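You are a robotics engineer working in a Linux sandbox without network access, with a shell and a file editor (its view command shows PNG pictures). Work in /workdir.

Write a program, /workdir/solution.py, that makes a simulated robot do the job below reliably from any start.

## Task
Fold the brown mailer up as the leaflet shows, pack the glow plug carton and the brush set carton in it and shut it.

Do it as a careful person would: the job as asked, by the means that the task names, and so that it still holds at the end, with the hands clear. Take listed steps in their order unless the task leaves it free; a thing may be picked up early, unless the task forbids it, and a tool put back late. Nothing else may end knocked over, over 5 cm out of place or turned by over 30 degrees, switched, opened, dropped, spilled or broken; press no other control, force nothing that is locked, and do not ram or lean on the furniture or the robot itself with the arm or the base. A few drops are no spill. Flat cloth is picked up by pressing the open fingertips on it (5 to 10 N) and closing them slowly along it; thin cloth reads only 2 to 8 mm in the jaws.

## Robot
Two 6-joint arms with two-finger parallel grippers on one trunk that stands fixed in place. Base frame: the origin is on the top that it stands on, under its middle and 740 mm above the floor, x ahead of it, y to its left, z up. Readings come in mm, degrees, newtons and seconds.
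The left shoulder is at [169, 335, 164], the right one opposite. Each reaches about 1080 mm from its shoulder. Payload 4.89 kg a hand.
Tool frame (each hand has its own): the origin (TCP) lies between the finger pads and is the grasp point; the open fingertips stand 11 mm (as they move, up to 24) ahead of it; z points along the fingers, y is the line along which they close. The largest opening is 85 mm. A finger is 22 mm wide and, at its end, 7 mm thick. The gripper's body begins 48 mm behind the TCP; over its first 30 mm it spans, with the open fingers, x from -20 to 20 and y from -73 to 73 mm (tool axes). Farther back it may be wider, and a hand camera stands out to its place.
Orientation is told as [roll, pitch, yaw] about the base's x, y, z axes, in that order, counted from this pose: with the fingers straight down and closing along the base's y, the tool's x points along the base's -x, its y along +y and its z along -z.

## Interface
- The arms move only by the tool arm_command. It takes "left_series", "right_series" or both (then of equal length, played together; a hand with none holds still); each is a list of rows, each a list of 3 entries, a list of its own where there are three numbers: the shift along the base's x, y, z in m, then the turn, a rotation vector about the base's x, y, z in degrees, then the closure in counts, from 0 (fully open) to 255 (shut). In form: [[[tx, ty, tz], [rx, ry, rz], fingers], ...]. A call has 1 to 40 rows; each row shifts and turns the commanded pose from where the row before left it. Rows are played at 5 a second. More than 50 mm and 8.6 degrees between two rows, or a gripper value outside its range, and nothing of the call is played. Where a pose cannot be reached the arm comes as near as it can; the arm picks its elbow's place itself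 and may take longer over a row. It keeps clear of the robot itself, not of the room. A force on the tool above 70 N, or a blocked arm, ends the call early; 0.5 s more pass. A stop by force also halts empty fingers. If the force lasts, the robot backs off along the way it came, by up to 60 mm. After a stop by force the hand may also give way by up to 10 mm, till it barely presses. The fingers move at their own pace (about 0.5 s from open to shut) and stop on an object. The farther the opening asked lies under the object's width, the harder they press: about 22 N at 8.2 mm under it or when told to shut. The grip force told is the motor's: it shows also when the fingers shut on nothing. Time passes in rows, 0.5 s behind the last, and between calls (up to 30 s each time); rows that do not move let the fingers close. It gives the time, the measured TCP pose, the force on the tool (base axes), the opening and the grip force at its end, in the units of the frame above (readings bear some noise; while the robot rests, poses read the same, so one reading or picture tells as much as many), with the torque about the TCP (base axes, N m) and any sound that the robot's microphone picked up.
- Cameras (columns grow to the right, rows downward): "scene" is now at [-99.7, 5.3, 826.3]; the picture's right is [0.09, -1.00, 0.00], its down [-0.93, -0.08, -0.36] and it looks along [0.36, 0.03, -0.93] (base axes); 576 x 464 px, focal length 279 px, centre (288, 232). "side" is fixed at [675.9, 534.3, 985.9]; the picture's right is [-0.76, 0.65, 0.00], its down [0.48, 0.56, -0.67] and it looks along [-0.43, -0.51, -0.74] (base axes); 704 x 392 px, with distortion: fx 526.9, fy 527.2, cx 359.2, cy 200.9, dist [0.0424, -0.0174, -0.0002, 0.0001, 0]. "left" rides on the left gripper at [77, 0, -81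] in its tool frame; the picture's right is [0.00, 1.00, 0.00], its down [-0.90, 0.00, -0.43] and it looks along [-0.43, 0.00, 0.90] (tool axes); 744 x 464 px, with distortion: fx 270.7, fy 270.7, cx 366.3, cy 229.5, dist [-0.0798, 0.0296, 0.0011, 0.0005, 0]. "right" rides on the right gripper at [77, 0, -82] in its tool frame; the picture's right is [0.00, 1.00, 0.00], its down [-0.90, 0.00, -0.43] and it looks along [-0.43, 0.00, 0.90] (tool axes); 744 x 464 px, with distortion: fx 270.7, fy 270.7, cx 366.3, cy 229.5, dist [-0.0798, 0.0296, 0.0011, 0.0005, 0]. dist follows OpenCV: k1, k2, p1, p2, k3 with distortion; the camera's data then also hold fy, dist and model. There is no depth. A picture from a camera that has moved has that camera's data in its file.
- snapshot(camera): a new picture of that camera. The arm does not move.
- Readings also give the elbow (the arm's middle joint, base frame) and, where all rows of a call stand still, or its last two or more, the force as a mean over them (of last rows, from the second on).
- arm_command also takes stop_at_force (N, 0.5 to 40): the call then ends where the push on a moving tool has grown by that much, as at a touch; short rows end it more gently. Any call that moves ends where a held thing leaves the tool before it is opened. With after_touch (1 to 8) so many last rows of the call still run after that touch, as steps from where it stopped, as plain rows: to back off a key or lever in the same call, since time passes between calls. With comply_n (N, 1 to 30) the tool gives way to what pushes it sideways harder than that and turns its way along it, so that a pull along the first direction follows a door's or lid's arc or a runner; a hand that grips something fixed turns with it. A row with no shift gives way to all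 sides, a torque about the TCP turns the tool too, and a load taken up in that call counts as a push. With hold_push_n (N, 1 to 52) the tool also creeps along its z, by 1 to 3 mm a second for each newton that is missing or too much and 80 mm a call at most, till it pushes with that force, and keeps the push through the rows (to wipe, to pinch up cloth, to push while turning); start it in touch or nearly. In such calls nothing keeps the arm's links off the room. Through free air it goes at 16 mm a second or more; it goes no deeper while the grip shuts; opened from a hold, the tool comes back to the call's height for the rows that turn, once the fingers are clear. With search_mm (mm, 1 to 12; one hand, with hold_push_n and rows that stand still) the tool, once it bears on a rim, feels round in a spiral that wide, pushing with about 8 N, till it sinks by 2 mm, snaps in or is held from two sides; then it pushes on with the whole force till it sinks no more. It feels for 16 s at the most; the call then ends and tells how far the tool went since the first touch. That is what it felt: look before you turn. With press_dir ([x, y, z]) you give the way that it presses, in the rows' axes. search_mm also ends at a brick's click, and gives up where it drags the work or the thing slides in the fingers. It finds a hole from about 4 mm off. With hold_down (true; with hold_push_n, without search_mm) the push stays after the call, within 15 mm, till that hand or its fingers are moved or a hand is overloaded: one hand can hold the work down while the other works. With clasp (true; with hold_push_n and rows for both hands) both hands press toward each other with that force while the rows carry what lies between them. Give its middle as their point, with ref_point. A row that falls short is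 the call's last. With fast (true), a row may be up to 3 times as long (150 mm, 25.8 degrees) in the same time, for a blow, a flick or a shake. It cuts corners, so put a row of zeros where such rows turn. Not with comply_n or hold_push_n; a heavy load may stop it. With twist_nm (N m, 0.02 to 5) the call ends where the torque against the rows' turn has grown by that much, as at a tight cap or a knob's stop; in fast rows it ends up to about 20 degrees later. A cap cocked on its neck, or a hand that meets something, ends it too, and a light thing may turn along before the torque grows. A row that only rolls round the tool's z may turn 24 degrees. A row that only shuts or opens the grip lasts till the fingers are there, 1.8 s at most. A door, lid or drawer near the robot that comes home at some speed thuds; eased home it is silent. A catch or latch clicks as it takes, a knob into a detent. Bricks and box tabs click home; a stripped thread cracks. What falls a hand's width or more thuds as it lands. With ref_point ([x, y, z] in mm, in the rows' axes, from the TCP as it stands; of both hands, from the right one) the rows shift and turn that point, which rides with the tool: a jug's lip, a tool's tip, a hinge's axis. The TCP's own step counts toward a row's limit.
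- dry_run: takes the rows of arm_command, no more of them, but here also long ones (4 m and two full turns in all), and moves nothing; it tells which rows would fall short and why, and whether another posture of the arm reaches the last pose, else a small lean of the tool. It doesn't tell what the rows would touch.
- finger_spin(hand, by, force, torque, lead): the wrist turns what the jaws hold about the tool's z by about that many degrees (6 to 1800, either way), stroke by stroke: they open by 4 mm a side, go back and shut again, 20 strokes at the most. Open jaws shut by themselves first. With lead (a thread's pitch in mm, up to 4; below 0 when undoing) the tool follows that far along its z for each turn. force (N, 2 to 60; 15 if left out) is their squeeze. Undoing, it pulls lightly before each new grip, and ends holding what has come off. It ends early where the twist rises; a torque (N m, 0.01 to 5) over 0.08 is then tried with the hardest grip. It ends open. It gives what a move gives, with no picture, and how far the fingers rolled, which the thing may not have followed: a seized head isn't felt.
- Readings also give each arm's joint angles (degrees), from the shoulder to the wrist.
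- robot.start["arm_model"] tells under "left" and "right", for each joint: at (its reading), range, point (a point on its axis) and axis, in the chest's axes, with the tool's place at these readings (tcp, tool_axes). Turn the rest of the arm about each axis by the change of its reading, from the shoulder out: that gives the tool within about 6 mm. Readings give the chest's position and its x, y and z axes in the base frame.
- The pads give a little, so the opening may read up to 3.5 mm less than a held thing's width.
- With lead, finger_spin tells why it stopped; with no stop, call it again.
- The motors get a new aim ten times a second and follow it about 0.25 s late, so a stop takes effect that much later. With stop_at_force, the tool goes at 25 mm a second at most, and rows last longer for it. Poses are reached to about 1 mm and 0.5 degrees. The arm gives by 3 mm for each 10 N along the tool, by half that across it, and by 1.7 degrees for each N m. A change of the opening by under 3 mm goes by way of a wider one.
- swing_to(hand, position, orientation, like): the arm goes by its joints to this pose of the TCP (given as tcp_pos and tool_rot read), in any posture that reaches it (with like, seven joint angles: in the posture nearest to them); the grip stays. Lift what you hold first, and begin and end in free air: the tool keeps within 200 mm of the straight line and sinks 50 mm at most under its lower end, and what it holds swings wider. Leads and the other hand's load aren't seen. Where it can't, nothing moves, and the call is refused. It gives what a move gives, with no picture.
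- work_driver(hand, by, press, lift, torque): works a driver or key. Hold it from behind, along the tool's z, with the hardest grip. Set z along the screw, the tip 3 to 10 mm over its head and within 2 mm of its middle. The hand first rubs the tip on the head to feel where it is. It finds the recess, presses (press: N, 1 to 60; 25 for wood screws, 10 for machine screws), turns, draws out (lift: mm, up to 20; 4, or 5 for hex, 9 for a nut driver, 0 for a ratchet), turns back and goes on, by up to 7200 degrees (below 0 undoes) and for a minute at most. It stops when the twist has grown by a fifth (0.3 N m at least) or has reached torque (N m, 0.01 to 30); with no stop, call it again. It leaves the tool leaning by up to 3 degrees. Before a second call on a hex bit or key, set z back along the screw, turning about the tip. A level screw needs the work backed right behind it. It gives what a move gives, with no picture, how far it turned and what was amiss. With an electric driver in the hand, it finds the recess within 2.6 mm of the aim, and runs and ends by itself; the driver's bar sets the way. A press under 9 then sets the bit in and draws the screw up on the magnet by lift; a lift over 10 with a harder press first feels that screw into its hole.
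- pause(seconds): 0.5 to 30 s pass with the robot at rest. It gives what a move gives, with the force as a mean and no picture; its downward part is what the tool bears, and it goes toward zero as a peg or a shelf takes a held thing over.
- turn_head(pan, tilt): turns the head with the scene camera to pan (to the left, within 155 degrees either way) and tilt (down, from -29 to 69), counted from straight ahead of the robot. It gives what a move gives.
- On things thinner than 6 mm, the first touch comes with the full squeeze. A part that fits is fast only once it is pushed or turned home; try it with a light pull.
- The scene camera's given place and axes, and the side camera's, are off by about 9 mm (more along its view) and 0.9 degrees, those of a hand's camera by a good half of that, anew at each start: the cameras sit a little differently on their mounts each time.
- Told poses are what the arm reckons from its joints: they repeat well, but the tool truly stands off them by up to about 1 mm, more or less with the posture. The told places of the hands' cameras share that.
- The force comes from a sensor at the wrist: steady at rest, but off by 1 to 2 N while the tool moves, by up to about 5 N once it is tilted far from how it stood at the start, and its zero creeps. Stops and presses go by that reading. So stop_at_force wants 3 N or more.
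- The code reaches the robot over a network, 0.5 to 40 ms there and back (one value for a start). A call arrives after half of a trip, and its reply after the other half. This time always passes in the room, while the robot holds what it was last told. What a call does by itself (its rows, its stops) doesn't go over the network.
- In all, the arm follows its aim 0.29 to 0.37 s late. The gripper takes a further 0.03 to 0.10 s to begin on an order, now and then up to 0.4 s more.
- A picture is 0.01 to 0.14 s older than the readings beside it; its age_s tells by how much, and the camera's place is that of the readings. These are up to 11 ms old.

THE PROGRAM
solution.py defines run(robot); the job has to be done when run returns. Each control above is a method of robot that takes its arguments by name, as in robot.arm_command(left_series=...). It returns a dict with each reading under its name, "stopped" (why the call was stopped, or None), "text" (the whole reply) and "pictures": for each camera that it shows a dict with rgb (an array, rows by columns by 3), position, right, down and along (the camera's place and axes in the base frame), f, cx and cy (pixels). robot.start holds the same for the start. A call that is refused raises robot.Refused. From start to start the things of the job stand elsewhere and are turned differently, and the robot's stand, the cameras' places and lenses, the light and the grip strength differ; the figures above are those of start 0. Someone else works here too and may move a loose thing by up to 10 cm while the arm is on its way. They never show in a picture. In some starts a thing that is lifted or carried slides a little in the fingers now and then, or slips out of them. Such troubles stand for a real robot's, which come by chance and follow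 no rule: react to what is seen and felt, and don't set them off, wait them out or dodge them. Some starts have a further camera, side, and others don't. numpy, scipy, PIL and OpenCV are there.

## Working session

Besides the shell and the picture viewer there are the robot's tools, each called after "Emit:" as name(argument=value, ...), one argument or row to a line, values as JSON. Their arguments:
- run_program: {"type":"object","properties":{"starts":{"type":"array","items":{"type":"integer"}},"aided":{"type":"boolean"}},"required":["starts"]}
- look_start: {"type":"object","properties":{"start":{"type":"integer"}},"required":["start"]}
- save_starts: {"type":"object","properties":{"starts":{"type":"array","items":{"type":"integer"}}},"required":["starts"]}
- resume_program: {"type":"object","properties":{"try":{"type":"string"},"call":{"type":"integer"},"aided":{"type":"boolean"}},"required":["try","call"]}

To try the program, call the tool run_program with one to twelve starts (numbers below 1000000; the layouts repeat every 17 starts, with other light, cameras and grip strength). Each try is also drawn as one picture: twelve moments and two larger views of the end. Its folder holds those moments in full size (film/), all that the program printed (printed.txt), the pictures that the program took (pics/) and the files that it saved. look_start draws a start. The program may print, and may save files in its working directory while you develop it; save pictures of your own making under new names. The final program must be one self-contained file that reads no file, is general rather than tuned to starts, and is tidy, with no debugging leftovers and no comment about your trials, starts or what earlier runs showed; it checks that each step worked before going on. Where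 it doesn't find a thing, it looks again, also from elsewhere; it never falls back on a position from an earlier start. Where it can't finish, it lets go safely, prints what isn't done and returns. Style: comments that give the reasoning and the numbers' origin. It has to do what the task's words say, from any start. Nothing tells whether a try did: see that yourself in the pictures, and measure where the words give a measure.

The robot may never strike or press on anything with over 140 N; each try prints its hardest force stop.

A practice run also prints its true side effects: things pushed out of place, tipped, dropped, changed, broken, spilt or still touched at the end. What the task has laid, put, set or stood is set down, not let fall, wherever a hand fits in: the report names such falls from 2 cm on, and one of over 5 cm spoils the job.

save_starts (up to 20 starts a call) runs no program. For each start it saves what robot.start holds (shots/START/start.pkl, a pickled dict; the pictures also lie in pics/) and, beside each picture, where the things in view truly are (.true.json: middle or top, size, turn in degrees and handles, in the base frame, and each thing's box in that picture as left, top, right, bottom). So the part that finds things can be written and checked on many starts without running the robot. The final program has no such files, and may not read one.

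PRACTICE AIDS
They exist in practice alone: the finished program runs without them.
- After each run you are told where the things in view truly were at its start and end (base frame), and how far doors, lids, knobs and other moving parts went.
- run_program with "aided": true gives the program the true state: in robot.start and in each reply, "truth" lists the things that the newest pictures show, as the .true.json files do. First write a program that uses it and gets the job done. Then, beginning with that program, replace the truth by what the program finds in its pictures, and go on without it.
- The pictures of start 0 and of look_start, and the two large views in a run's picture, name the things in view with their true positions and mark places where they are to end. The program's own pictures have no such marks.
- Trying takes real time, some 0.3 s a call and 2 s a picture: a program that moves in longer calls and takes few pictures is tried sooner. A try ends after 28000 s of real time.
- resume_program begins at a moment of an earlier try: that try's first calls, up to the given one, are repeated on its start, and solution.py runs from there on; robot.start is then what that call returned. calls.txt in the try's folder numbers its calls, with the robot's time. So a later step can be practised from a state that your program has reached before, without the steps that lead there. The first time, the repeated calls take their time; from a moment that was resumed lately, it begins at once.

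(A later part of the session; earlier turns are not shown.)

```bash
cd /workdir; sed -n 1,300p src/f_job.py
```

```text
# ---------------------------------------------------------------- the job

RAISED, SQUARE = 13, 83
# From the hands' rest, a half-hidden carton is placed up to this many mm wrong.
FAR_DOUBT = 40


class Job:
    def __init__(self, robot):
        self.robot, self.hands = robot, Hands(robot)
        self.frame, self.planner, self.trying = None, None, None
        self.folds, self.errors = dict.fromkeys(FOLDS, 0), np.zeros(18)
        self.cartons, self.packed, self.locked, self.winged = {}, [], set(), set()

    # ------------------------------------------------------------ looking

    def view(self, camera):
        picture = self.robot.snapshot(camera=camera)['pictures'][camera]
        links = [posture(hand, self.hands.pose(hand)).links for hand in HANDS] + [MAST]
        links = [np.concatenate([part[i][0] if i < 2 else part[i] for part in links]) for i in range(3)]
        return View(camera, picture, links, self.errors.reshape(3, 6)[CAMERAS.index(camera)])

    def views_from_above(self):
        views = []
        for hand in HANDS:
            self.travel(hand, second_view(hand, self.frame.world((60, 0, 0))), (310, 380))
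            views.append(self.view(hand))
            self.retire(hand)
        return views

    def spot_cartons(self, views, doubt=0):
        """Note the places of the cartons that these pictures show, unless they are within doubt of the known ones."""
        for carton in CARTONS:
            place = None if carton in self.packed else carton_in(views, carton, self.planner.room.inside > -15)
            if place is not None and (carton not in self.cartons or norm((place - self.cartons[carton])[:2]) >= doubt):
                self.cartons[carton] = place

    def seek(self, carton):
        """If a carton's place is not known, look with all cameras, swinging the arms aside in turn till it shows."""
        if carton in self.cartons:
            return self.cartons[carton]
        for i in range(4):
            for hand in sorted(HANDS, key=lambda hand: self.hands.pose(hand).tcp[2]):
                self.retire(hand, idle_poses(hand)[i])
            self.spot_cartons([self.view(camera) for camera in CAMERAS], FAR_DOUBT)
            if carton in self.cartons:
                break
        for hand in HANDS:
            self.retire(hand)
        if carton not in self.cartons:
            self.spot_cartons(self.views_from_above(), FAR_DOUBT)
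        if carton not in self.cartons:
            raise Trouble(f'the {carton.name} was not found')
        return self.cartons[carton]

    def look(self):
        """With both hands at rest: find the mailer's place and folds anew."""
        views = [self.view(camera) for camera in CAMERAS]
        found = mailer_in(views, self.frame.place, self.folds, self.errors)
        if not found:
            views += self.views_from_above()
            found = mailer_in(views, self.frame.place, self.folds, self.errors)
        self.robot.keep(views, self.folds, self.frame, found, mailer_in.stats)  # dev
        if not found:
            raise Trouble('the mailer cannot be made out')
        # A flat panel's outline hardly changes with a few degrees, so an untouched crease counts as flat.
        self.frame = Frame(*found[0])
        self.folds = {name: a if self.folds[name] or abs(a) > RAISED else 0 for name, a in found[1].items()}
        self.spot_cartons(views, FAR_DOUBT)
        self.arrange()

    def confirm(self, hand):
        """Just before this hand comes down on the mailer: make sure that it still lies where it did."""
        found = mailer_in([self.view('scene'), self.view(OTHER[hand])], self.frame.place, self.folds, self.errors)
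        if found and effort(self.frame.place, found[0]) > 9:
            raise Trouble('the mailer has been moved')

    def footprint(self, carton):
        return filled(Frame(*self.cartons[carton]).world(carton_corners(carton)))

    def blank(self):
        """The part of the plan that the mailer covers."""
        return np.any([filled(self.frame.world(np.pad(PANELS[name].outline, ((0, 0), (0, 1))) @ rotation.T + shift))
                       for name, (rotation, shift) in placed(self.folds).items()], 0)

    def arrange(self, handled=None):
        """Tell the planner what is in the way: of the mailer, or else of the carton that is handled."""
        self.planner.room.arrange([self.footprint(carton) for carton in self.cartons if carton != handled],
                                  handled and self.blank())

    def survey(self):
        """Find the table, the things on it and the cameras' errors."""
        hands = self.hands
        self.robot.turn_head(pan=0, tilt=69)
        views = [self.view('scene')]
        for hand in HANDS:
            here = hands.pose(hand)
            hands.move(hand, here._replace(tcp=vec(*here.tcp[:2], 380)))
        for hand in sorted(HANDS, key=lambda hand: -SIGN[hand] * hands.pose(hand).tcp[1]):
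            hands.move(hand, raised(rest_pose(hand), 50), rest_pose(hand))
        views += [self.view(camera) for camera in CAMERAS]
        room = Room(views)
        self.frame, self.planner = Frame(*blank_in(views, room.inside > 0)), Planner(room)
        self.spot_cartons(views)
        room.furnish(views, np.any([self.blank(), *map(self.footprint, self.cartons)], 0))
        views += self.views_from_above()
        place, self.errors = calibrated(views, self.frame.place)
        self.frame = Frame(*place)
        self.robot.keep(views, self.folds, self.frame, (place, self.folds), calibrated.n)  # dev
        self.spot_cartons(views)
        for carton in CARTONS:
            self.seek(carton)
        room.furnish(views[:4], np.any([self.blank(), *map(self.footprint, self.cartons)], 0))

    # ------------------------------------------------------------ getting about

    def travel(self, hand, pose, heights=(275, 350, 440), laden=False):
        hands = self.hands
        hands.settle(hand)
        points = self.frame.world(card_points(self.folds))
        routes = self.planner.routes(hand, hands.pose(hand), pose, hands.pose(OTHER[hand]), points[points[:, 2] > 12], heights, laden)
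        way = next((way for way in routes if hands.can(hand, *way)), None)
        if way:
            hands.move(hand, *way)
        if norm(hands.pose(hand).tcp - pose.tcp) > 6:
            raise Trouble(f'the {hand} arm finds no way to where it should go')

    def resting(self, hand, pose=None):
        return norm(self.hands.pose(hand).tcp - (pose or rest_pose(hand)).tcp) < 10

    def retire(self, hand, pose=None):
        if not self.resting(hand, pose):
            self.travel(hand, pose or rest_pose(hand))

    def hold(self, hand, pose, force, draw=0 * UP):
        """Press the work down, drawing it sideways with the force `draw` only: the table's friction
        is a third of the load. The arm gives 1 mm for 3 N, so it goes on pressing while the other works."""
        hands = self.hands
        self.travel(hand, withdrawn(pose, 100))
        self.confirm(hand)
        free = hands.weigh(hand, withdrawn(pose, 15))
        hands.move(hand, *[raised(pose, z) for z in steps(4, -2, 1.5)])
        for share in (0.5, 0.8, 1, 1):
            surplus = hands.force(hand) - free - share * (force * UP - draw)
            hands.weigh(hand, hands.aim[hand]._replace(tcp=hands.aim[hand].tcp + np.clip(surplus / (4, 4, 3.2), -4, 4)), step=1.5)
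        if (hands.force(hand) - free)[2] < force / 2:
            raise Trouble('the holding hand met nothing')

    def let_go(self, hand):
        self.hands.move(hand, withdrawn(self.hands.pose(hand), 100))
        self.retire(hand)

    def clear_hands(self):
        """After a mishap: open the fingers, draw back along them and go to rest."""
        hands = self.hands
        for hand in sorted(HANDS, key=lambda hand: abs(hands.force(hand)[2])):
            hands.settle(hand)
            pose = hands.pose(hand)
            if pose.tcp[2] < 240:
                pose = pose._replace(w=max(hands.width(hand) + 12, 30) if hands.width(hand) > 1 else 0)
                with contextlib.suppress(Trouble):
                    hands.move(hand, pose, withdrawn(pose, 90), step=20)
        # An arm that has come too near the other is only let go on when that one has made room.
        for i, hand in itertools.product((0, 0, 2, 0), HANDS):
            with contextlib.suppress(Trouble):
                if not all(map(self.resting, HANDS)):
                    self.retire(hand, idle_poses(hand)[i])

    def prepare(self, step, then=None):
        """Slide the mailer to a fit place for the step, if need be. Returns the way to do it."""
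        for _ in range(4):
            step = step._replace(folds=dict(self.folds))
            way = self.planner.ways(step, self.frame)[0]
            if way.margin >= ENOUGH:
                break
            panel, handle = ('front', front_handle_needs) if self.folds['front'] > RAISED else ('tuck', tuck_handle_needs)
            slide = slope(panel, self.folds) > RAISED and self.planner.slide(handle, step, then, self.frame)
            if not slide:
                break
            self.trying = (handle, *slide[0][1:])
            self.slide(panel, *slide)
            self.look()
        print(step.needs.__name__, way, self.frame.place)  # dev
        self.trying = (step.needs, *way[1:])
        if way.margin < -3:
            raise Trouble('no place was found where the arms can do the next step')
        return way.hand, self.frame.side(way.s), way.option

    def pinch(self, hand, way):
        """Close on a panel. Returns by how much the fingers were held off, which later poses must add."""
        hands = self.hands
        self.travel(hand, way[0])
        hands.move(hand, *way[1:], way[-1], step=20)
        self.check_pinch(hand)
        return hands.pose(hand).tcp - way[-1].tcp

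    def check_pinch(self, hand):
        if not 1.5 < self.hands.width(hand) < 9:
            raise Trouble('the fingers did not close on the card')

    def release(self, hand):
        free = self.hands.aim[hand]._replace(w=30)
        self.hands.move(hand, free, free, withdrawn(free, 70), step=25)

    def slide(self, panel, grip, places):
        hands, hand = self.hands, grip.hand
        print('slide', grip, np.array(places).round().tolist())  # dev

        def way(place):
            return catch_way(Frame(*place, grip.s), panel, self.folds, *grip.option)
        lift = max(0, self.pinch(hand, way(places[0]))[2])
        path = [place for a, b in zip(places, places[1:]) for place in between(a, b, int(effort(a, b) / 22) + 2)[1:]]
        hands.move(hand, *[raised(way(place)[-1], lift + 1) for place in (places[0], *path)], step=30)
        hands.move(hand, raised(way(places[-1])[-1], lift))
        self.release(hand)
        self.frame = Frame(*places[-1])
        self.retire(hand)

    # ------------------------------------------------------------ the cartons

    def reach(self, hand, idle, poses):
        """Bring the hand to the first of these low poses, if it can go through them all."""
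        try:
            self.retire(OTHER[hand], idle)
            self.travel(hand, poses[0], (150, 90, 275, 350))
        except Trouble:
            return False
        return self.hands.can(hand, *poses[1:])

    def holds(self, hand, carton):
        return abs(self.hands.width(hand) - carton.size[1] + 1) < 5

    def grasp(self, carton, grasp):
        """From just above the carton: look whether it is still there, go down and close on it."""
        hands, hand, before = self.hands, grasp.hand, self.cartons.pop(carton)
        place = carton_in([self.view(hand)], carton, norm(PLAN - before * (1, 1, 0)) < 70)
        print('hover', before, place)  # dev
        if place is None:
            return False
        place[2] = before[2] + wrap(2 * (place[2] - before[2])) / 2
        self.cartons[carton] = place
        if effort(before, place) > 40:
            return False
        pose = carton_grasp(Frame(*place), carton, grasp.cam, grasp.lean)
        hands.move(hand, raised(pose, 30))
        if not hands.feel(hand, pose, 8):
            hands.grip(hand, 0)
            if self.holds(hand, carton):
                return True
        hands.move(hand, hands.aim[hand]._replace(w=pose.w), raised(pose, 45))
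        return False

    def pick(self, carton, suits):
        """Close on the carton with a grasp that suits, first shoving it to where that can be done."""
        for _ in range(6):
            place = self.seek(carton)
            self.arrange(carton)
            grasps, worth = self.planner.grasps(carton, place[None])
            fit = (grasps[i] for i in np.argsort(-worth[:, 0]) if worth[i, 0] > 0 and suits(grasps[i]))
            for grasp in itertools.islice(fit, 3):
                pose = carton_grasp(Frame(*place), carton, grasp.cam, grasp.lean)
                print('grasp', carton.name, place, grasp.hand, grasp.idle.tcp, grasp[2:], worth.max())  # dev
                if self.reach(grasp.hand, grasp.idle, [raised(pose, 45), pose]):
                    if self.grasp(carton, grasp):
                        return grasp
                    break
            else:
                hand, _, poses = next((nudge for nudge in self.planner.nudges(carton, place)[:5] if self.reach(*nudge)), (None,) * 3)
                if not hand:
                    break
                print('nudge', carton.name, place, hand, poses[2].tcp - poses[1].tcp)  # dev
                del self.cartons[carton]
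                self.hands.move(hand, *poses[1:], step=15)
        raise Trouble(f'the {carton.name} could not be picked up')

    @contextlib.contextmanager
    def carrying(self, carton, grasp):
        """Lift the carton; if anything then goes wrong while it is in the hand, put it back."""
        origin = self.cartons.pop(carton)
        try:
            self.hands.move(grasp.hand, raised(self.hands.aim[grasp.hand], 30))
            self.check_load(grasp.hand, carton)
            yield
        except Trouble:
            if self.holds(grasp.hand, carton):
                self.set_down(carton, grasp, origin)
            raise

    def check_load(self, hand, carton):
        if not self.holds(hand, carton):
            raise Trouble(f'the {carton.name} slipped out of the fingers')

    def set_down(self, carton, grasp, spot):
        """It may have slid in the fingers, so the last part goes by touch."""
        hands, hand = self.hands, grasp.hand
        down = carton_grasp(Frame(*spot), carton, grasp.cam, grasp.lean, shut=True)
        self.travel(hand, raised(down, 30), (0, 130, 275), laden=True)
        self.check_load(hand, carton)
        hands.feel(hand, raised(down, 0.5), 8)
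        hands.grip(hand, carton.size[1] + 24)
```

```bash
cd /workdir; sed -n 300,600p src/f_job.py
```

```text
        hands.grip(hand, carton.size[1] + 24)
        hands.move(hand, raised(hands.pose(hand), 45))
        self.cartons[carton] = spot

    def next_parking(self):
        """Put a carton out of the blank's way, where it is easily picked up again; False if both lie so."""
        for carton in CARTONS:
            place = self.seek(carton)
            self.arrange(carton)
            if aloofness(place) < 0 or self.planner.grasps(carton, place[None], (0,))[1].max() < 10:
                grasp = self.pick(carton, lambda grasp: self.planner.parking(carton, grasp) is not None)
                with self.carrying(carton, grasp):
                    self.set_down(carton, grasp, self.planner.parking(carton, grasp))
                self.retire(grasp.hand)
                self.retire(OTHER[grasp.hand])
                return True
        self.arrange()
        return False

    # ------------------------------------------------------------ the walls

    def lift_edge(self, panel, needs, then=None, top=80):
        """Press a fingertip's side against the card's edge and take it up by friction."""
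        hands, length = self.hands, EDGE[panel]
        hand, f, (y, cam) = self.prepare(Step(needs, None), then)
        first = max(0, slope(panel, self.folds) - 2)

        def at(u, a=first):
            return edge_pose(f, panel, y, cam, u, a)
        outward = at(1).tcp - at(0).tcp
        self.hold(OTHER[hand], edge_hold(f, panel, y), 35, 5.5 * outward * vec(1, 1, 0))
        self.travel(hand, raised(at(length + 8), 100))
        free = hands.weigh(hand, raised(at(length + 8), 12))
        hands.move(hand, raised(at(length + 8), 3), step=5)
        if (hands.weigh(hand, at(length + 8), step=1.5) - free)[2] > 4:
            raise Trouble(f'the fingers came down on the {panel} instead of beside it')
        u = length - 1.5
        for _ in range(7):
            push = (hands.weigh(hand, at(u), step=5) - free) @ outward
            if push > 10:
                break
            u -= min((12.5 - push) / 2.8, 3)
        else:
            raise Trouble(f'the edge of the {panel} was not felt')
        u += (push - 13) / 2.8
        hands.move(hand, *[at(u - 1.5 * a / top, 0.96 * a) for a in (3, 7, 12, 18, *steps(25, top, 7.5)) if a > first])
        hands.wait(2)
        hands.move(hand, at(length + 8, top - 12), at(length + 20, 48), raised(at(length + 20, 48), 40), step=20)
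        self.folds[panel] = 38
        self.retire(hand)
        self.let_go(OTHER[hand])

    def sweep(self, hand, there, back):
        self.travel(hand, there[0])
        self.hands.move(hand, there[1])
        self.hands.move(hand, *there[2:], step=25)
        self.hands.wait(DWELL)
        self.robot.snapshot(camera='scene')  # dev
        self.hands.move(hand, *back, step=30)

    def square_front(self, then):
        hand, f, (holding_cam, cam) = self.prepare(Step(front_needs, None), then)
        self.hold(OTHER[hand], corner_hold(f, holding_cam), 32)
        self.sweep(hand, *front_sweep(f, cam))
        self.folds.update({'front': STANDING['front'], ('front ear', 1): -32, ('front ear', -1): -32})
        self.retire(hand)
        self.let_go(OTHER[hand])

    def square_back(self):
        """The tuck is the handle by which lid and back wall are drawn up, till a finger can get behind them."""
        hands = self.hands
        hand, f, (y, cam) = self.prepare(Step(back_needs, None), Step(side_needs, STANDING))
        self.hold(OTHER[hand], flap_hold(f, y), 32)
        if self.folds['back'] < 50:
            way = catch_way(f, 'tuck', self.folds, 0, cam)
            r = 24 + 1.5 - self.pinch(hand, way) @ tool_axes(way[-1].cam, way[-1].lean)[:, 2]
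            first = self.folds['back'] + 0.6 * self.folds['lid']
            hands.move(hand, *[carry_pose(f, a, cam, r) for a in steps(first, 115, 7.5)])
            hands.wait(3)
            hands.move(hand, *[carry_pose(f, a, cam, r) for a in steps(107, 64, 9)])
            self.release(hand)
            self.folds.update(back=62, lid=0, tuck=STANDING['tuck'])
        self.sweep(hand, *back_sweep(f, cam))
        self.folds.update({'back': STANDING['back'], ('back ear', 1): -34, ('back ear', -1): -34})
        self.retire(hand)
        self.let_go(OTHER[hand])

    def first_edge(self):
        """The flat blank has no handle yet: it is shoved until one of its two ends can be lifted."""
        edges = [Step(needs, dict(self.folds)) for needs in (front_edge_needs, tuck_edge_needs)]
        for _ in range(5):
            front, tuck = (self.planner.ways(step, self.frame)[0].margin for step in edges)
            push = max(tuck, front) < ENOUGH and self.planner.push(self.frame, edges)
            if not push:
                break
            hand, way = push
            print('push', hand, self.frame.local(way[2].tcp), way[3].tcp - way[2].tcp)  # dev
            self.travel(hand, way[0])
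            self.hands.move(hand, *way[1:], raised(way[-1], 40), step=12)
            self.retire(hand)
            self.look()
        self.lift_edge(*(('tuck', tuck_edge_needs) if tuck >= min(front, ENOUGH) else ('front', front_edge_needs)))

    def next_wall(self):
        """Do what the front and back walls still lack; False if they stand."""
        front, tuck = slope('front', self.folds), slope('tuck', self.folds)
        if self.folds['back'] >= SQUARE:
            return False
        if max(front, tuck) <= RAISED:
            self.first_edge()
        elif front <= RAISED:
            self.lift_edge('front', front_edge_needs, Step(front_needs, {**self.folds, 'front': 38}))
        elif front < SQUARE and self.folds['back'] < 30:
            self.square_front(Step(tuck_edge_needs if tuck <= RAISED else back_needs, {**self.folds, 'front': 88}))
        elif tuck <= RAISED:
            self.lift_edge('tuck', tuck_edge_needs, Step(back_needs, {**self.folds, 'tuck': 38}))
        else:
            self.square_back()
        return True

    def persist(self, advance, tries):
        """Go on with a stage until it has nothing left to do, looking after every move."""
        for _ in range(tries):
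            self.trying = None
            try:
                if not advance():
                    return
                self.planner.barred = []
            except Trouble as trouble:
                print('Trying again:', trouble)
                self.planner.barred.append(self.trying)
                self.clear_hands()
            self.look()
        raise Trouble('too many attempts failed')

    # ------------------------------------------------------------ the sides

    def next_side(self):
        """Fold a side's ears, wall and wing while the other hand clamps the front wall; False if both are done."""
        hands = self.hands
        sides = tuple(s for s in (1, -1) if s not in self.winged)
        if not sides:
            return False
        hand, f, _ = self.prepare(Step(side_needs, None, sides))
        holder, way = OTHER[hand], clamp_way(f)
        self.travel(holder, way[0])
        self.confirm(holder)
        hands.move(holder, *way[1:], step=25)
        hands.grip(holder, 0)
        self.check_pinch(holder)
        hands.move(holder, clamp_pose(f, 8), clamp_pose(f, -2), step=4)
        if f.s not in self.locked:
            for ear in EARS:
                if self.folds[ear, f.s] < SQUARE:
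                    self.sweep(hand, *ear_sweep(f, ear, self.folds[ear, f.s]))
                self.folds[ear, f.s] = 90
            self.roll(hand, f)
        self.sweep(hand, *wing_sweep(f))
        self.folds['wing', f.s] = 88
        self.winged.add(f.s)
        self.retire(hand)
        hands.move(holder, clamp_pose(f, 8), *way[::-1], step=25)
        self.retire(holder)
        return True

    def roll(self, hand, f):
        """Roll the side wall over the ears till its two tabs click into the base."""
        hands, holder = self.hands, OTHER[hand]
        enter, rise, tip, home = roll_way(f)
        hands.move(holder, clamp_pose(f, 8), clamp_pose(f, 8, 0, 8), step=4, swing=2)
        self.robot.snapshot(camera='scene')  # dev
        self.travel(hand, enter[0])
        hands.move(hand, *enter[1:], step=20)
        hands.move(holder, clamp_pose(f, 8), clamp_pose(f, -4), step=4, swing=2)
        hands.move(hand, *rise, step=20)
        hands.move(hand, *tip, step=10)
        self.folds.update({(name, f.s): a for name, a in zip(FLAP, (80, 65, 40))})
        self.robot.snapshot(camera='scene')  # dev
        hands.heard = ''
        hands.move(hand, *home[:3], step=10, swing=5)
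        hands.move(hand, *home[3:], step=1.5)
        self.robot.snapshot(camera='scene')  # dev
        for z, step in ((12, 4), (6, 2), (1, 2)):
            hands.move(hand, lock_pose(f, z, 0), step=step)
        print('clicks', hands.heard.count('click'))  # dev
        hands.move(hand, lock_pose(f, 16, 0), lock_pose(f, 16, 30), lock_pose(f, 45, 30, 15), lock_pose(f, 100, 30, 6))
        if hands.heard.count('click') < 2:
            raise Trouble('the side wall did not click home')
        self.folds.update({(name, f.s): 90 for name in FLAP})
        self.locked.add(f.s)

    # ------------------------------------------------------------ packing and shutting

    def open_lid(self):
        """Bend the lid back and the tuck forward, out of the packing hand's way; False if they stand so."""
        hands = self.hands
        if self.folds['lid'] < -12 and self.folds['tuck'] > 40:
            return False
        hand, f, (y,) = self.prepare(Step(open_needs, None), Step(shut_needs, {**self.folds, **OPEN}))
        self.hold(OTHER[hand], rim_hold(f), 22)
        self.pinch(hand, catch_way(f, 'tuck', self.folds, y))
        there, back = opening_way(f, self.folds, y)
        hands.move(hand, *there, step=15)
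        hands.wait(DWELL)
        hands.move(hand, *back, step=15)
        self.release(hand)
        self.folds.update(OPEN)
        self.retire(hand)
        self.let_go(OTHER[hand])
        return True

    def next_packing(self):
        """Lay a carton in the box, the larger one first; False if both are in."""
        hands, f = self.hands, self.frame
        carton = next((carton for carton in CARTONS if carton not in self.packed), None)
        if not carton:
            return False
        if (abs(f.local(self.seek(carton))[:2]) < (45, 75)).all():
            self.packed.append(carton)
            del self.cartons[carton]
            return True

        def best_pose(hand):
            poses = [pack_pose(f, carton, cam) for cam in (90, -90)]
            return max((self.planner.free_margin(hand, [pose, raised(pose, 95)])[0], i, pose) for i, pose in enumerate(poses))[::2]
        grasp = self.pick(carton, lambda grasp: grasp.lean == 0 and best_pose(grasp.hand)[0] > 0)
        hand, pose = grasp.hand, best_pose(grasp.hand)[1]
        over, loose = raised(pose, 90), carton.size[1] + 7
        with self.carrying(carton, grasp):
            self.retire(OTHER[hand])
            self.travel(hand, over._replace(tcp=over.tcp - 45 * f.axes[:, 0]), (over.tcp[2], 275), laden=True)
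            self.confirm(hand)
            hands.move(hand, over, raised(pose, 45), step=20)
            # Down till the carton lies on something or the knuckles meet the walls, 12 mm short of the floor.
            hands.feel(hand, raised(pose, CARD), 5)
            self.check_load(hand, carton)
        hands.grip(hand, loose)
        hands.move(hand, over._replace(w=loose), step=20)
        if not in_box(self.view(hand), f, carton):
            raise Trouble(f'the {carton.name} is not seen in the box')
        print('in box', in_box.share)  # dev
        self.packed.append(carton)
        self.retire(hand)
        return True

    def shut_lid(self):
        """Guide the tuck in behind the front wall and press the lid home; False if it stays shut."""
        hands = self.hands
        if self.folds['lid'] + self.folds['back'] >= 173:
            return False
        hand, f, _ = self.prepare(Step(shut_needs, None))
        self.hold(OTHER[hand], rim_hold(f), 22)
        way = shutting_way(f, self.folds)
        self.travel(hand, way[0])
        hands.move(hand, *way[1:], step=10)
        hands.wait(DWELL)
        hands.move(hand, raised(way[-1], 40), step=8)
        self.folds.update(back=89, lid=90, tuck=90)
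        self.retire(hand)
        self.let_go(OTHER[hand])
        return True


def run(robot):
    job = Job(robot)
    stages = [('clearing the cartons out of the way', job.next_parking, 7),
              ('raising the front and back walls', job.next_wall, 12),
              ('folding the sides', job.next_side, 7),
              ('opening the lid', job.open_lid, 4),
              ('packing the cartons', job.next_packing, 8),
              ('shutting the lid', job.shut_lid, 5)]
    try:
        job.survey()
        while stages:
            job.persist(*stages[0][1:])
            stages.pop(0)
        print('The mailer is folded, packed and shut.')
    except (Trouble, robot.Refused) as trouble:
        job.clear_hands()
        print(f'Stopped because {trouble}. Not done: {", ".join(stage[0] for stage in stages)}.')
```

```bash
cd /workdir; cat src/d_see.py; cat dev/dbg.py dev/full.py dev/build.py dev/clr.py dev/lg.py
```

```text
# ---------------------------------------------------------------- pictures

def colour_masks(rgb):
    """Hues as measured: mat 170-188, card 30-35, yellow carton 38-46, blue carton 215-219."""
    hsv = cv2.cvtColor(cv2.GaussianBlur(rgb, (0, 0), 0.8).astype(np.float32) / 255, cv2.COLOR_RGB2HSV)
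    hue, saturation, value = np.moveaxis(hsv, 2, 0)
    return {'mat': (abs(hue - 177) < 22) & (saturation > 0.14),
            'card': (abs(hue - 31) < 14) & (saturation > 0.24) & (saturation < 0.57),
            'white': (saturation < 0.2) & (value > 1.15 * np.median(value)),
            'yellow': (abs(hue - 44) < 12) & (saturation > 0.57),
            'blue': (abs(hue - 220) < 12) & (saturation > 0.42)}


class View:
    """A picture with its camera, its colours and the pixels that the robot itself hides."""

    def __init__(self, name, picture, links, error=np.zeros(6)):
        """error: the shift and turn by which the camera truly sits off its told place."""
        self.name, self.error, rgb = name, error, np.ascontiguousarray(picture['rgb'], np.uint8)
        self.position, self.shape = vec(*picture['position']), rgb.shape[:2]
        self.axes = np.array([picture[k] for k in ('right', 'down', 'along')], float).T
        self.focal = vec(picture['f'], picture.get('fy', picture['f']))
        self.centre, self.dist = vec(picture['cx'], picture['cy']), picture.get('dist', np.zeros(5))
        self.picture, self.links, self.rgb = picture, links, rgb  # dev
        masks = self.masks = colour_masks(rgb)
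        # Red minus blue falls sharply at the card's edge, and hardly at a shadow's.
        self.warmth = cv2.GaussianBlur(rgb[..., 0].astype(np.float32) - rgb[..., 2], (0, 0), 0.7)
        hidden = np.zeros(self.shape, np.uint8)
        for first, last, radius in zip(*links):
            balls = np.linspace(first, last, 30)
            for ball in balls[norm(balls - self.position) > radius + 25]:
                pixels, ahead = self.project(ball + (radius + 8) * BALL, clip=True)
                if ahead.any():
                    cv2.fillConvexPoly(hidden, cv2.convexHull(pixels[ahead].astype(np.int32)), 1)
        clear = masks['clear'] = hidden == 0
        # For or against a thing being in a pixel. Beyond the mat, brown may as well be the floor.
        mat, table = ndimage.binary_erosion(masks['mat'] & clear), np.zeros(self.shape, np.float32)
        wide = cv2.findNonZero(ndimage.binary_opening(mat, iterations=2).astype(np.uint8))
        if wide is not None:
            cv2.fillConvexPoly(table, cv2.convexHull(wide), 1)
        self.evidence = {'card': masks['card'] * clear * table - mat}
        for colour in ('yellow', 'blue'):
            printed = np.select([masks[colour], masks['mat'] | masks['card']], [1, -1], 0.3) * clear
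            self.evidence[colour] = cv2.GaussianBlur(printed.astype(np.float32), (0, 0), 1)

    def project(self, points, clip=False):
        """Pixels of these points, and which are in the picture."""
        local = ((points - self.position) @ self.axes - self.error[:3]) @ turn(self.error[3:])
        ahead = local[..., 2] > 5
        flat = local[..., :2] / np.maximum(local[..., 2:], 5)
        x, y, rr = flat[..., 0], flat[..., 1], np.minimum(dot(flat, flat), 3.5)
        k1, k2, p1, p2, k3 = self.dist
        flat = flat * (1 + rr * (k1 + rr * (k2 + rr * k3)))[..., None]
        flat += np.stack([2 * p1 * x * y + p2 * (rr + 2 * x * x), p1 * (rr + 2 * y * y) + 2 * p2 * x * y], -1)
        pixels = self.centre + self.focal * flat - 0.5
        size = vec(*self.shape[::-1])
        return pixels, ahead if clip else ahead & ((pixels > 2) & (pixels < size - 3)).all(-1)

    def under(self, image, points):
        """The image's values where these points show; 0 for those outside it."""
        pixels, inside = self.project(points)
        return sample(image, pixels) * inside

    def shows(self, points, colour):
        return self.under(self.masks[colour] & self.masks['clear'], points)


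def sample(image, pixels):
    return image[tuple(np.clip(pixels[..., i] + 0.5, 0, image.shape[1 - i] - 1).astype(int) for i in (1, 0))]


BALL = np.array([cosd(up) * heading(a) + sind(up) * UP for up in range(-75, 90, 30) for a in range(0, 360, 30)])


# ---------------------------------------------------------------- fitting the mailer's model to pictures
# A state is the mailer's place, then its fold angles, then each camera's error.

FOLDS = list(PANELS)[1:]
CAMERAS = ('scene', *HANDS)
RIMS = [rim_points(panel.outline, 7) for panel in PANELS.values()]
OWNER = np.concatenate([[i] * len(rim[0]) for i, rim in enumerate(RIMS)])
RIM, OUTWARD = (np.vstack(part) for part in zip(*RIMS))
# For each rim point: on the card's two faces, and 1 mm farther along the rim.
RIM_MARKS = np.stack([RIM, RIM + CARD * UP, RIM + np.cross(UP, OUTWARD)])


def rim_marks(place, folds):
    rotation, shift = (np.array(part)[OWNER] for part in zip(*placed(folds).values()))
    return Frame(*place).world(np.einsum('nij,...nj->...ni', rotation, RIM_MARKS) + shift)


def face_points(folds):
    """Points spread evenly over the card, in the mailer's frame."""
    grid = [(x, y) for x in steps(-112, 275, 18) for y in steps(-218, 218, 18)]
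    return np.array([rotation @ vec(*point, CARD) + shift for name, (rotation, shift) in placed(folds).items() for point in grid
                     if cv2.pointPolygonTest(np.float32(PANELS[name].outline), point, False) > 0])


def silhouette(view, marks):
    mask = np.zeros(view.shape, np.uint8)
    pixels = np.clip(view.project(marks[:2])[0] * 8, -2e4, 2e4).astype(np.int32)
    for i in range(len(PANELS)):
        cv2.fillConvexPoly(mask, cv2.convexHull(pixels[:, OWNER == i].reshape(-1, 2)), 1, shift=3)
    return mask


def support(views, place, folds):
    """The card-coloured area within the model's outline, less all other area there (square cm)."""
    marks = rim_marks(place, folds)
    if marks[0, :, 2].min() < -8:
        return -np.inf
    return sum(view.evidence['card'][silhouette(view, marks) > 0].sum() * (norm(marks[0].mean(0) - view.position) / view.focal[0]) ** 2
               for view in views) / 100


def searched(views, colour, points, place, reach, swing, spacings):
    """The place within reach and swing of the given one that puts most of the points on the colour,
    and the mean evidence for it."""
    for spacing in spacings:
        shifts = steps(-reach, reach, spacing)
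        tried = [place + np.array(list(itertools.product(shifts, shifts, [a]))) for a in steps(-swing, swing, spacing / 2)]
        scores = np.array([sum(view.under(view.evidence[colour], carried(places, points)).mean(1) for view in views) for places in tried])
        place, reach, swing = np.vstack(tried)[scores.argmax()], spacing, spacing
    return place, scores.max()


def mailer_near(views, place, folds, reach, swing):
    return searched(views, 'card', face_points(folds), place, reach, swing, (np.clip(reach / 10, 8, 18), 4))[0]


def carton_in(views, carton, table):
    """The carton's place, or None. Of the patches of its colour on the table, the one that best fills
    its outline and does not reach beyond it."""
    size, found = vec(*carton.size), []
    rim, outward = rim_points(carton_corners(carton)[:, :2], 12)
    hull = np.vstack([rim - outward, rim - outward + size * UP, rim / 2 + size * UP])
    for patch in blobs(np.any([view.shows(PLAN + size * UP, carton.colour) for view in views], 0) & table, 500)[:4]:
        place, score = searched(views, carton.colour, hull, PLAN[patch].mean(0), 42, 90, (14, 5, 1.5))
        filling, beyond = (max(view.shows(carried(place[None], points), carton.colour).mean() for view in views)
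                           for points in (0.7 * rim + size * UP, rim + 30 * outward))
        if filling > 0.25 and beyond < 0.25 and score > 0.25:
            found.append((score, place))
    return max(found, key=lambda one: one[0])[1] if found else None


def in_box(view, f, carton):
    """Whether the box holds a patch of the carton's colour as large as a tenth of its top."""
    floor = f.world([(x, y, 30) for x in steps(-44, 44, 4) for y in steps(-76, 76, 4)])
    in_box.share = 16 * view.shows(floor, carton.colour).sum() / (carton.size[0] * carton.size[1])  # dev
    return 16 * view.shows(floor, carton.colour).sum() > carton.size[0] * carton.size[1] / 10


def edges(view, marks, reach):
    """For the rim points on the model's outline, the card's edge within reach (pixels) in the picture:
    each point's face and number, its outward normal, and how far out the edge is on that normal."""
    pixels, inside = view.project(marks)
    along = pixels[2] - pixels[0]
    normal = along[:, ::-1] * (1, -1) / np.maximum(norm(along), 1e-6)[:, None]
    mask, distance = silhouette(view, marks), norm(marks[0] - view.position)
    normal *= np.where(sample(mask, pixels[0] + 4 * normal), -1, 1)[:, None]
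    face = (dot(pixels[1] - pixels[0], normal) > 0).astype(int)
    start = pixels[face, np.arange(len(face))]
    free = ~sample(mask, start + vec(1.6, 3, 5)[:, None, None] * normal).any(0)
    index = np.flatnonzero(free & inside[0] & (norm(along) > 0.2 * view.focal[0] / distance))
    start, normal = start[index], normal[index]
    offsets = steps(-reach - 1, reach + 1, 0.25)
    lines = start[:, None] + offsets[:, None] * normal[:, None]
    profile = ndimage.map_coordinates(view.warmth, np.moveaxis(lines, 2, 0)[::-1], order=1, mode='nearest')
    fall = profile[:, :-8] - profile[:, 8:]
    best = np.argmax(fall, 1)
    found = start + offsets[4 + best, None] * normal
    inner, outer = found - 3 * normal, found + 3 * normal
    good = (fall.max(1) > 14) & (abs(offsets[4 + best]) < reach)
    good &= sample(view.masks['card'], inner) & sample(view.masks['mat'], outer)
    return face[index][good], index[good], normal[good], dot(found, normal)[good]


def fitted(views, state, given, spread):
    """Gauss-Newton on the outline's edges; spread is how far each figure may be off the given one.
    Returns the state and the number of edge points that it explains."""
    def marks(state):
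        for view in views:
            view.error = state[-18:].reshape(3, 6)[CAMERAS.index(view.name)]
        return rim_marks(state[:3], dict(zip(FOLDS, state[3:])))

    def misses(state):
        points = marks(state)
        return np.concatenate([dot(view.project(points[face, index])[0], normal) - out
                               for view, (face, index, normal, out) in zip(views, found)])
    free = np.eye(len(state))[spread > 0]
    for reach in (10, 7, 5, 4, 3, 3):
        points = marks(state)
        found = [edges(view, points, reach) for view in views]
        for _ in range(2):
            miss = misses(state)
            slopes = np.array([(misses(state + 0.05 * unit) - miss) / 0.05 for unit in free])
            weighted, prior = slopes / (1 + (4 * miss / reach) ** 2), (free @ spread) ** -2.0
            inverse = np.linalg.inv(weighted @ slopes.T + np.diag(prior))
            state = state - inverse @ (weighted @ miss + prior * (free @ (state - given))) @ free
    return state, int((abs(misses(state)) < 1).sum())


def blank_in(views, table):
    """Roughly where the flat blank lies; a part of it may be under an arm."""
    card = np.any([view.under(view.evidence['card'], PLAN) > 0 for view in views], 0) & table
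    patches = blobs(ndimage.binary_opening(card, iterations=2), 8000)
    if not patches:
        raise Trouble('the mailer was not found')
    return mailer_near(views, PLAN[patches[0]].mean(0), {}, 170, 180)


def calibrated(views, place):
    """The flat blank's place and the cameras' errors, whose spreads are those that the robot's data name.
    Each camera starts from the shift that it shows on its own."""
    flat, errors = np.zeros(len(FOLDS)), []
    for name in CAMERAS:
        own = [view for view in views if view.name == name][-1:]
        errors += [(place - mailer_near(own, place, {}, 48, 4)) * (1, 1, 0) @ own[0].axes, np.zeros(3)]
    spread = np.concatenate([(30, 30, 10), flat, (5, 5, 12, 0.5, 0.5, 0.5), (3, 3, 8, 0.3, 0.3, 0.3) * 2])
    state, given = np.concatenate([place, flat, *errors]), np.concatenate([place, flat, np.zeros(18)])
    for _ in range(2):
        state, edge_count = fitted(views, state, given, spread)
    if edge_count < 500:
        raise Trouble("the blank's outline was not found")
    calibrated.n = edge_count  # dev
    return state[:3], state[-18:]


def refolded(views, place, folds):
    """Try each crease at other angles. It takes a clear gain to leave the angle that is expected."""
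    for name in FOLDS:
        angles = np.array([folds[name], *range(-30, 131, 10)])
        scores = np.array([support(views, place, {**folds, name: a}) for a in angles])
        folds = {**folds, name: angles[np.argmax(scores - 6 * (angles != angles[0]) - abs(angles - angles[0]) / 10)]}
    return folds


def mailer_in(views, place, folds, errors):
    """The mailer's place and folds, starting from the expected ones; None if no outline fits.
    Somebody may have moved it by 100 mm, or a slide gone wrong, so the search widens twice."""
    spread = np.concatenate([(10, 10, 5), np.full(len(FOLDS), 4), np.zeros(18)])
    for reach, swing in ((16, 6), (130, 45), (300, 180)):
        found = mailer_near(views, place, folds, reach, swing), folds
        for _ in range(2):
            state = np.concatenate([found[0], list(found[1].values()), errors])
            state, edge_count = fitted(views, state, state, spread)
            found = state[:3], refolded(views, state[:3], dict(zip(FOLDS, state[3:].round())))
        marks = rim_marks(*found)
        covered = np.concatenate([view.evidence['card'][silhouette(view, marks) > 0] for view in views])
        mailer_in.stats = edge_count, (covered < 0).sum() / max(1, (covered > 0).sum())  # dev
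        if edge_count > 60 and (covered < 0).sum() < 0.025 * (covered > 0).sum():
            return found


# ---------------------------------------------------------------- the table and what stands on it

CELL = 5
CORNER = vec(-500, -850, 0)
PLAN = CORNER + CELL * np.moveaxis(np.indices((270, 340, 1)), 0, -1)[:, :, 0]


def seen(views, colour):
    return np.any([view.shows(PLAN, colour) for view in views], 0)


def filled(points):
    """The convex hull of these points, on the plan."""
    mask = np.zeros(PLAN.shape[:2], np.uint8)
    cells = np.round((points - CORNER)[:, 1::-1] / CELL).astype(np.int32)
    return cv2.fillConvexPoly(mask, cv2.convexHull(cells), 1) > 0


def blobs(mask, least):
    """The patches of a plan mask that are larger than `least` square millimetres, largest first."""
    labels, count = ndimage.label(mask)
    sizes = np.bincount(labels.ravel())
    return [labels == i for i in sorted(range(1, count + 1), key=lambda i: -sizes[i]) if sizes[i] * CELL ** 2 > least]


def grown(mask, by):
    return ndimage.distance_transform_edt(~mask) * CELL <= by


def lookup(field, points):
    cells = np.round((points - CORNER) / CELL).astype(int)
    return field[tuple(np.clip(cells[..., i], 0, n - 1) for i, n in enumerate(field.shape))]


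class Room:
    """Where the table ends and how far everything else is from any point above it."""

    def __init__(self, views):
        self.mat = ndimage.binary_opening(seen(views, 'mat'), iterations=2)
        near = [patch for patch in blobs(self.mat, 8000) if norm(PLAN[patch]).min() < 600]
        if not near:
            raise Trouble('the table was not found')
        table = filled(PLAN[np.any(near, 0)])
        self.inside = CELL * (ndimage.distance_transform_edt(table) - ndimage.distance_transform_edt(~table))
        self.height = self.arranged = self.flat = self.free = None

    def furnish(self, views, covered):
        """covered: the part of the plan that the mailer and the cartons cover."""
        self.height = np.zeros(covered.shape)
        strange = seen(views, 'clear') & ~seen(views, 'mat') & ~grown(covered, 15) & (self.inside > 25)
        # The leaflet leans back from its foot by 36 degrees; the other things count as 110 mm high.
        sheets = blobs(ndimage.binary_opening(strange & seen(views, 'white')), 3000)
        if sheets:
            pieces = [sheet for sheet in sheets if norm(PLAN[sheet].mean(0) - PLAN[sheets[0]].mean(0)) < 380]
            leaflet = filled(PLAN[np.any(pieces, 0)])
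            self.height = np.minimum(ndimage.distance_transform_edt(leaflet) * CELL * 1.38, 270)
            strange &= ~grown(leaflet, 25)
        for patch in blobs(ndimage.binary_opening(strange, iterations=3), 1500):
            self.height[patch] = 110
        self.arrange([])

    def arrange(self, footprints, blank=None):
        """Work the distances out anew, with cartons and the flat blank on these parts of the plan."""
        height = np.max([self.height] + [25 * footprint for footprint in footprints], 0)
        taken = height > 0 if blank is None else (height > 0) | blank
        self.flat = CELL * ndimage.distance_transform_edt(~taken) - CELL / 2
        if not np.array_equal(height, self.arranged):
            solid = height[..., None] > CELL * np.arange(66)
            self.free = CELL * ndimage.distance_transform_edt(~solid).astype(np.float32) - CELL / 2
        self.arranged = height
"""development harness: loads src/*.py into one namespace and adds logging / truth"""
import glob,re,time
for _f in sorted(glob.glob('/workdir/src/*.py')): exec(compile(open(_f).read(),_f,'exec'))
np.set_printoptions(precision=1,suppress=True,linewidth=200)
TN={'front wall':'front','back wall':'back','lid':'lid','tuck flap':'tuck'}
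for _n,_s in (('left',1),('right',-1)):
    for _a,_b in (('front ear','front ear'),('back ear','back ear'),('lid wing','wing'),('outer wall','outer'),('wall top','top'),('inner wall','inner')): TN[_n+' '+_a]=(_b,_s)
def short(n): return n if isinstance(n,str) else ''.join(w[0] for w in n[0].split())+'+-'[n[1]<0]
def extra(text): return ' | '.join(l for l in text.split('\n') if not l.startswith(('time','left_','right_','chest','head pan','left joint','right joint','truth','stops so')))[:170]
class Spy:
    def __init__(s,robot):
        s.robot=robot; s.start=robot.start; s.Refused=robot.Refused; s.n=0; s.log=open('log.txt','w'); s.truth={}; s.f=Frame(0,0,0); s.folds={}; s.take(robot.start); s.show=False; s.hands=None
    def take(s,r):
        s.new={}
        for t in r.get('truth',[]) or []:
            n=t['name'].replace('brown mailer ',''); s.truth[n]=t
            if n in TN: s.folds[TN[n]]=s.new[TN[n]]=t['now']
            if n=='brown mailer': s.f=Frame(*t['centre'][:2],t['yaw']+90); s.new['pose']=t
    def say(s,line,show=False):
        print(line,file=s.log,flush=True)
        if show or s.show: __import__('builtins').print(line[:200])
    def arm_command(s,**kw):
        r=s.robot.arm_command(**kw); s.n+=1; ex=extra(r['text']).replace('; the commanded pose is now the measured one','')
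        for h in HANDS:
            if h+'_series' in kw:
                H=Hands.__new__(Hands); H.reading=r; H.opening={h:0}; F=s.f.side(1)
                s.say(f"#{s.n} {r['time']:.0f}s {h[0]}{len(kw[h+'_series'])} tip{F.local(H.fingertips(h))} F{H.force(h)@F.axes} w{H.width(h)} oF{H.force(OTHER[h])@F.axes} el{r[h+'_joint angles'][3]:.0f} j7 {r[h+'_joint angles'][6]:.0f} {ex}",bool(ex) and 'left the tool' not in ex and 'as much as was asked' not in ex)
        return r
    def snapshot(s,camera):
        r=s.robot.snapshot(camera=camera); s.n+=1; s.take(r); t=s.new.pop('pose',None)
        s.say(f"#{s.n} {camera} "+' '.join(f'{short(k)}={v:.0f}' for k,v in s.new.items() if abs(v)>1.5)+(f" at{t['centre']} {t['yaw']+90:.0f} tilt{t['tilt']}" if t else ''),s.loud)
        return r
    loud=False; busy=False
    def keep(s,views,folds,frame,found,stats):
        import pickle
        cart={k:(*t['centre'],t['yaw']) for k,t in s.truth.items() if 'carton' in k and 'goal' not in k}
        pickle.dump(dict(views=[(v.name,v.picture,v.links) for v in views],errors=[v.error for v in views],folds=dict(s.folds),place=s.f.place,belief=(dict(folds),frame.place),cartons=cart,found=found),open(f'look{s.n:03d}.pkl','wb'))
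        if not found: return s.say(f'#{s.n} LOST {stats}',True)
        p,fo=found
        if not s.truth: s.f=Frame(*p)
        s.say(f"#{s.n} look "+' '.join(f"{short(k)}={v:.0f}"+(f"/{s.folds[k]:.0f}" if abs(s.folds.get(k,v)-v)>3 else '') for k,v in fo.items() if abs(v)>6 or abs(s.folds.get(k,0))>6)+f' at{p.round()} err{s.f.local(p*(1,1,0))[:2]} {wrap(p[2]-s.f.angle):.1f}',s.chatty)
    chatty=False
    def __getattr__(s,name):
        def call(**kw):
            r=getattr(s.robot,name)(**kw); s.n+=1; s.say(f"#{s.n} {name} "+(r["text"][-150:] if "would fall" in r["text"] else "ok") if name=="dry_run" else f"#{s.n} {name} {kw}"); return r
        return call

def quiet(robot):
    import builtins
    globals()['print']=lambda *a,**k: builtins.print(*a,**k) if 'file' in k or robot.busy else robot.say(' '.join(map(str,a)),str(a[0]).startswith(('Trying again','TROUBLE','Stopped','The mailer')))

def rows_of(last,path):
    rows=[]
    for pose in path:
        change = tool_axes(pose.cam, pose.lean) @ tool_axes(last.cam, last.lean).T
        rows.append([((pose.tcp - last.tcp) / 1000).tolist(), Rotation.from_matrix(change).as_rotvec(degrees=True).tolist(), int(round(255 * (1 - pose.w / 85.2)))])
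        last=pose
    return rows

def save(j,robot,name,show=True):
    import pickle,copy
    d={k:v for k,v in j.__dict__.items() if k not in ('robot','hands')}|{'aim':j.hands.aim,'opening':j.hands.opening}
    d['planner']=copy.copy(j.planner); room=d['planner'].room=copy.copy(j.planner.room); room.free=room.arranged=room.flat=None; d['planner'].shapes={}
    import gzip
    pickle.dump(d,gzip.open(f'state_{name}.pkl','wb',1)); robot.say(f'#{robot.n} saved {name}',show)
def restore(j,path):
    import pickle,gzip
    try: d=pickle.load(gzip.open(path,'rb'))
    except OSError: d=pickle.load(open(path,'rb'))
    j.hands.aim=d.pop('aim'); j.hands.opening=d.pop('opening'); j.__dict__.update(d); j.planner.room.arranged=None; j.arrange()

def dev_run(robot,state=None,first=0,n0=0):
    """the program's own run(), logged; with state: from that saved state and stage on"""
    robot=Spy(robot); quiet(robot); robot.n=n0; t0=time.time()
    look,persist,survey=Job.look,Job.persist,Job.survey
    def look2(j): look(j); save(j,robot,robot.n,False)
    count=[0]
    def persist2(j,advance,tries):
        count[0]+=1
        if count[0]>first: persist(j,advance,tries); robot.say(f'#{robot.n} {advance.__name__} done {time.time()-t0:.0f}s',advance.__name__ in ('next_wall','next_side','shut_lid'))
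    def survey2(j):
        if state: restore(j,state)
        else: survey(j); save(j,robot,robot.n,False)
    Job.look,Job.persist,Job.survey=look2,persist2,survey2
    run(robot)
import sys; sys.path.insert(0,'/workdir/dev')
import dbg
def run(robot): dbg.dev_run(robot)
"""src/*.py without the lines marked '# dev' -> solution.py"""
import glob
parts=['\n'.join(l for l in open(f).read().split('\n') if not l.endswith('# dev')).strip('\n') for f in sorted(glob.glob('/workdir/src/*.py'))]
open('/workdir/solution.py','w').write('\n\n\n'.join(parts)+'\n')
"""clearance of the gripper's point cloud from the panels"""
import sys; sys.path.insert(0,'/workdir/dev')
from dbg import *
from geo import cloud
def pdist(P,n,T):
    R,t=T[n]; q=(P-t)@R; out=np.array(PANELS[n].outline,float); e=np.roll(out,-1,0)-out
    d=q[:,None,:2]-out; k=np.clip((d*e).sum(-1)/(e*e).sum(-1),0,1); de=np.linalg.norm(d-k[...,None]*e,axis=-1).min(1)
    cr=d[...,0]*e[:,1]-d[...,1]*e[:,0]; de[(cr>0).all(1)|(cr<0).all(1)]=0
    return np.hypot(de,q[:,2]-1.5).min()-1.5
def wcloud(p): R=tool_axes(p.cam,p.lean); return {k:p.tcp+v@R.T for k,v in cloud(p.w).items()}
def clear(p,folds,lim=8,skip=()):
    T=placed(folds); out=[]
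    for k,P in wcloud(p).items():
        if P[:,2].min()<lim and k!='pad': out.append((round(P[:,2].min()),k+'-table'))
        for n in PANELS:
            if n in skip: continue
            d=pdist(P,n,T)
            if d<lim: out.append((round(d),k+'-'+short(n)))
    return ' '.join(f'{b}:{a}' for a,b in sorted(out))
def between(p,q):
    from scipy.spatial import cKDTree
    return round(cKDTree(np.vstack(list(wcloud(p).values()))).query(np.vstack(list(wcloud(q).values())))[0].min())
F0=Frame(0,0,0)
"""lg.py RUN START FROM TO [width]: the log between two call numbers, without dry runs that pass and plain pictures"""
import sys,re
run,start,a,b=sys.argv[1:5]; w=int(sys.argv[5]) if len(sys.argv)>5 else 170; n=0; last=''; rep=0
for l in open(f'/workdir/runs/{run}_start{start}/log.txt'):
    l=re.sub(r' (\| )?hardest press of base.*','',l.rstrip()); l=l.replace('np.float64','').replace('the force on the tool ','')
    m=re.match(r'#(\d+) (\S+)',l)
    if m: n=int(m[1])
    if not int(a)<=n<=int(b): continue
    if m and m[2]=='dry_run':
        if l.endswith('ok'): continue
        why=re.search(r'\((row.*?);',l); why=why[1] if why else l[-60:]
        if last=='dry': rep+=1; continue
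        print(f'#{n} dry: {why}'); last='dry'; continue
    if m and (m[2] in ('saved','left','right') or (m[2]=='scene' and len(sys.argv)<7)): continue
    if rep: print(f'   (+{rep} dry runs)'); rep=0
    last=''; print(l[:w])
```

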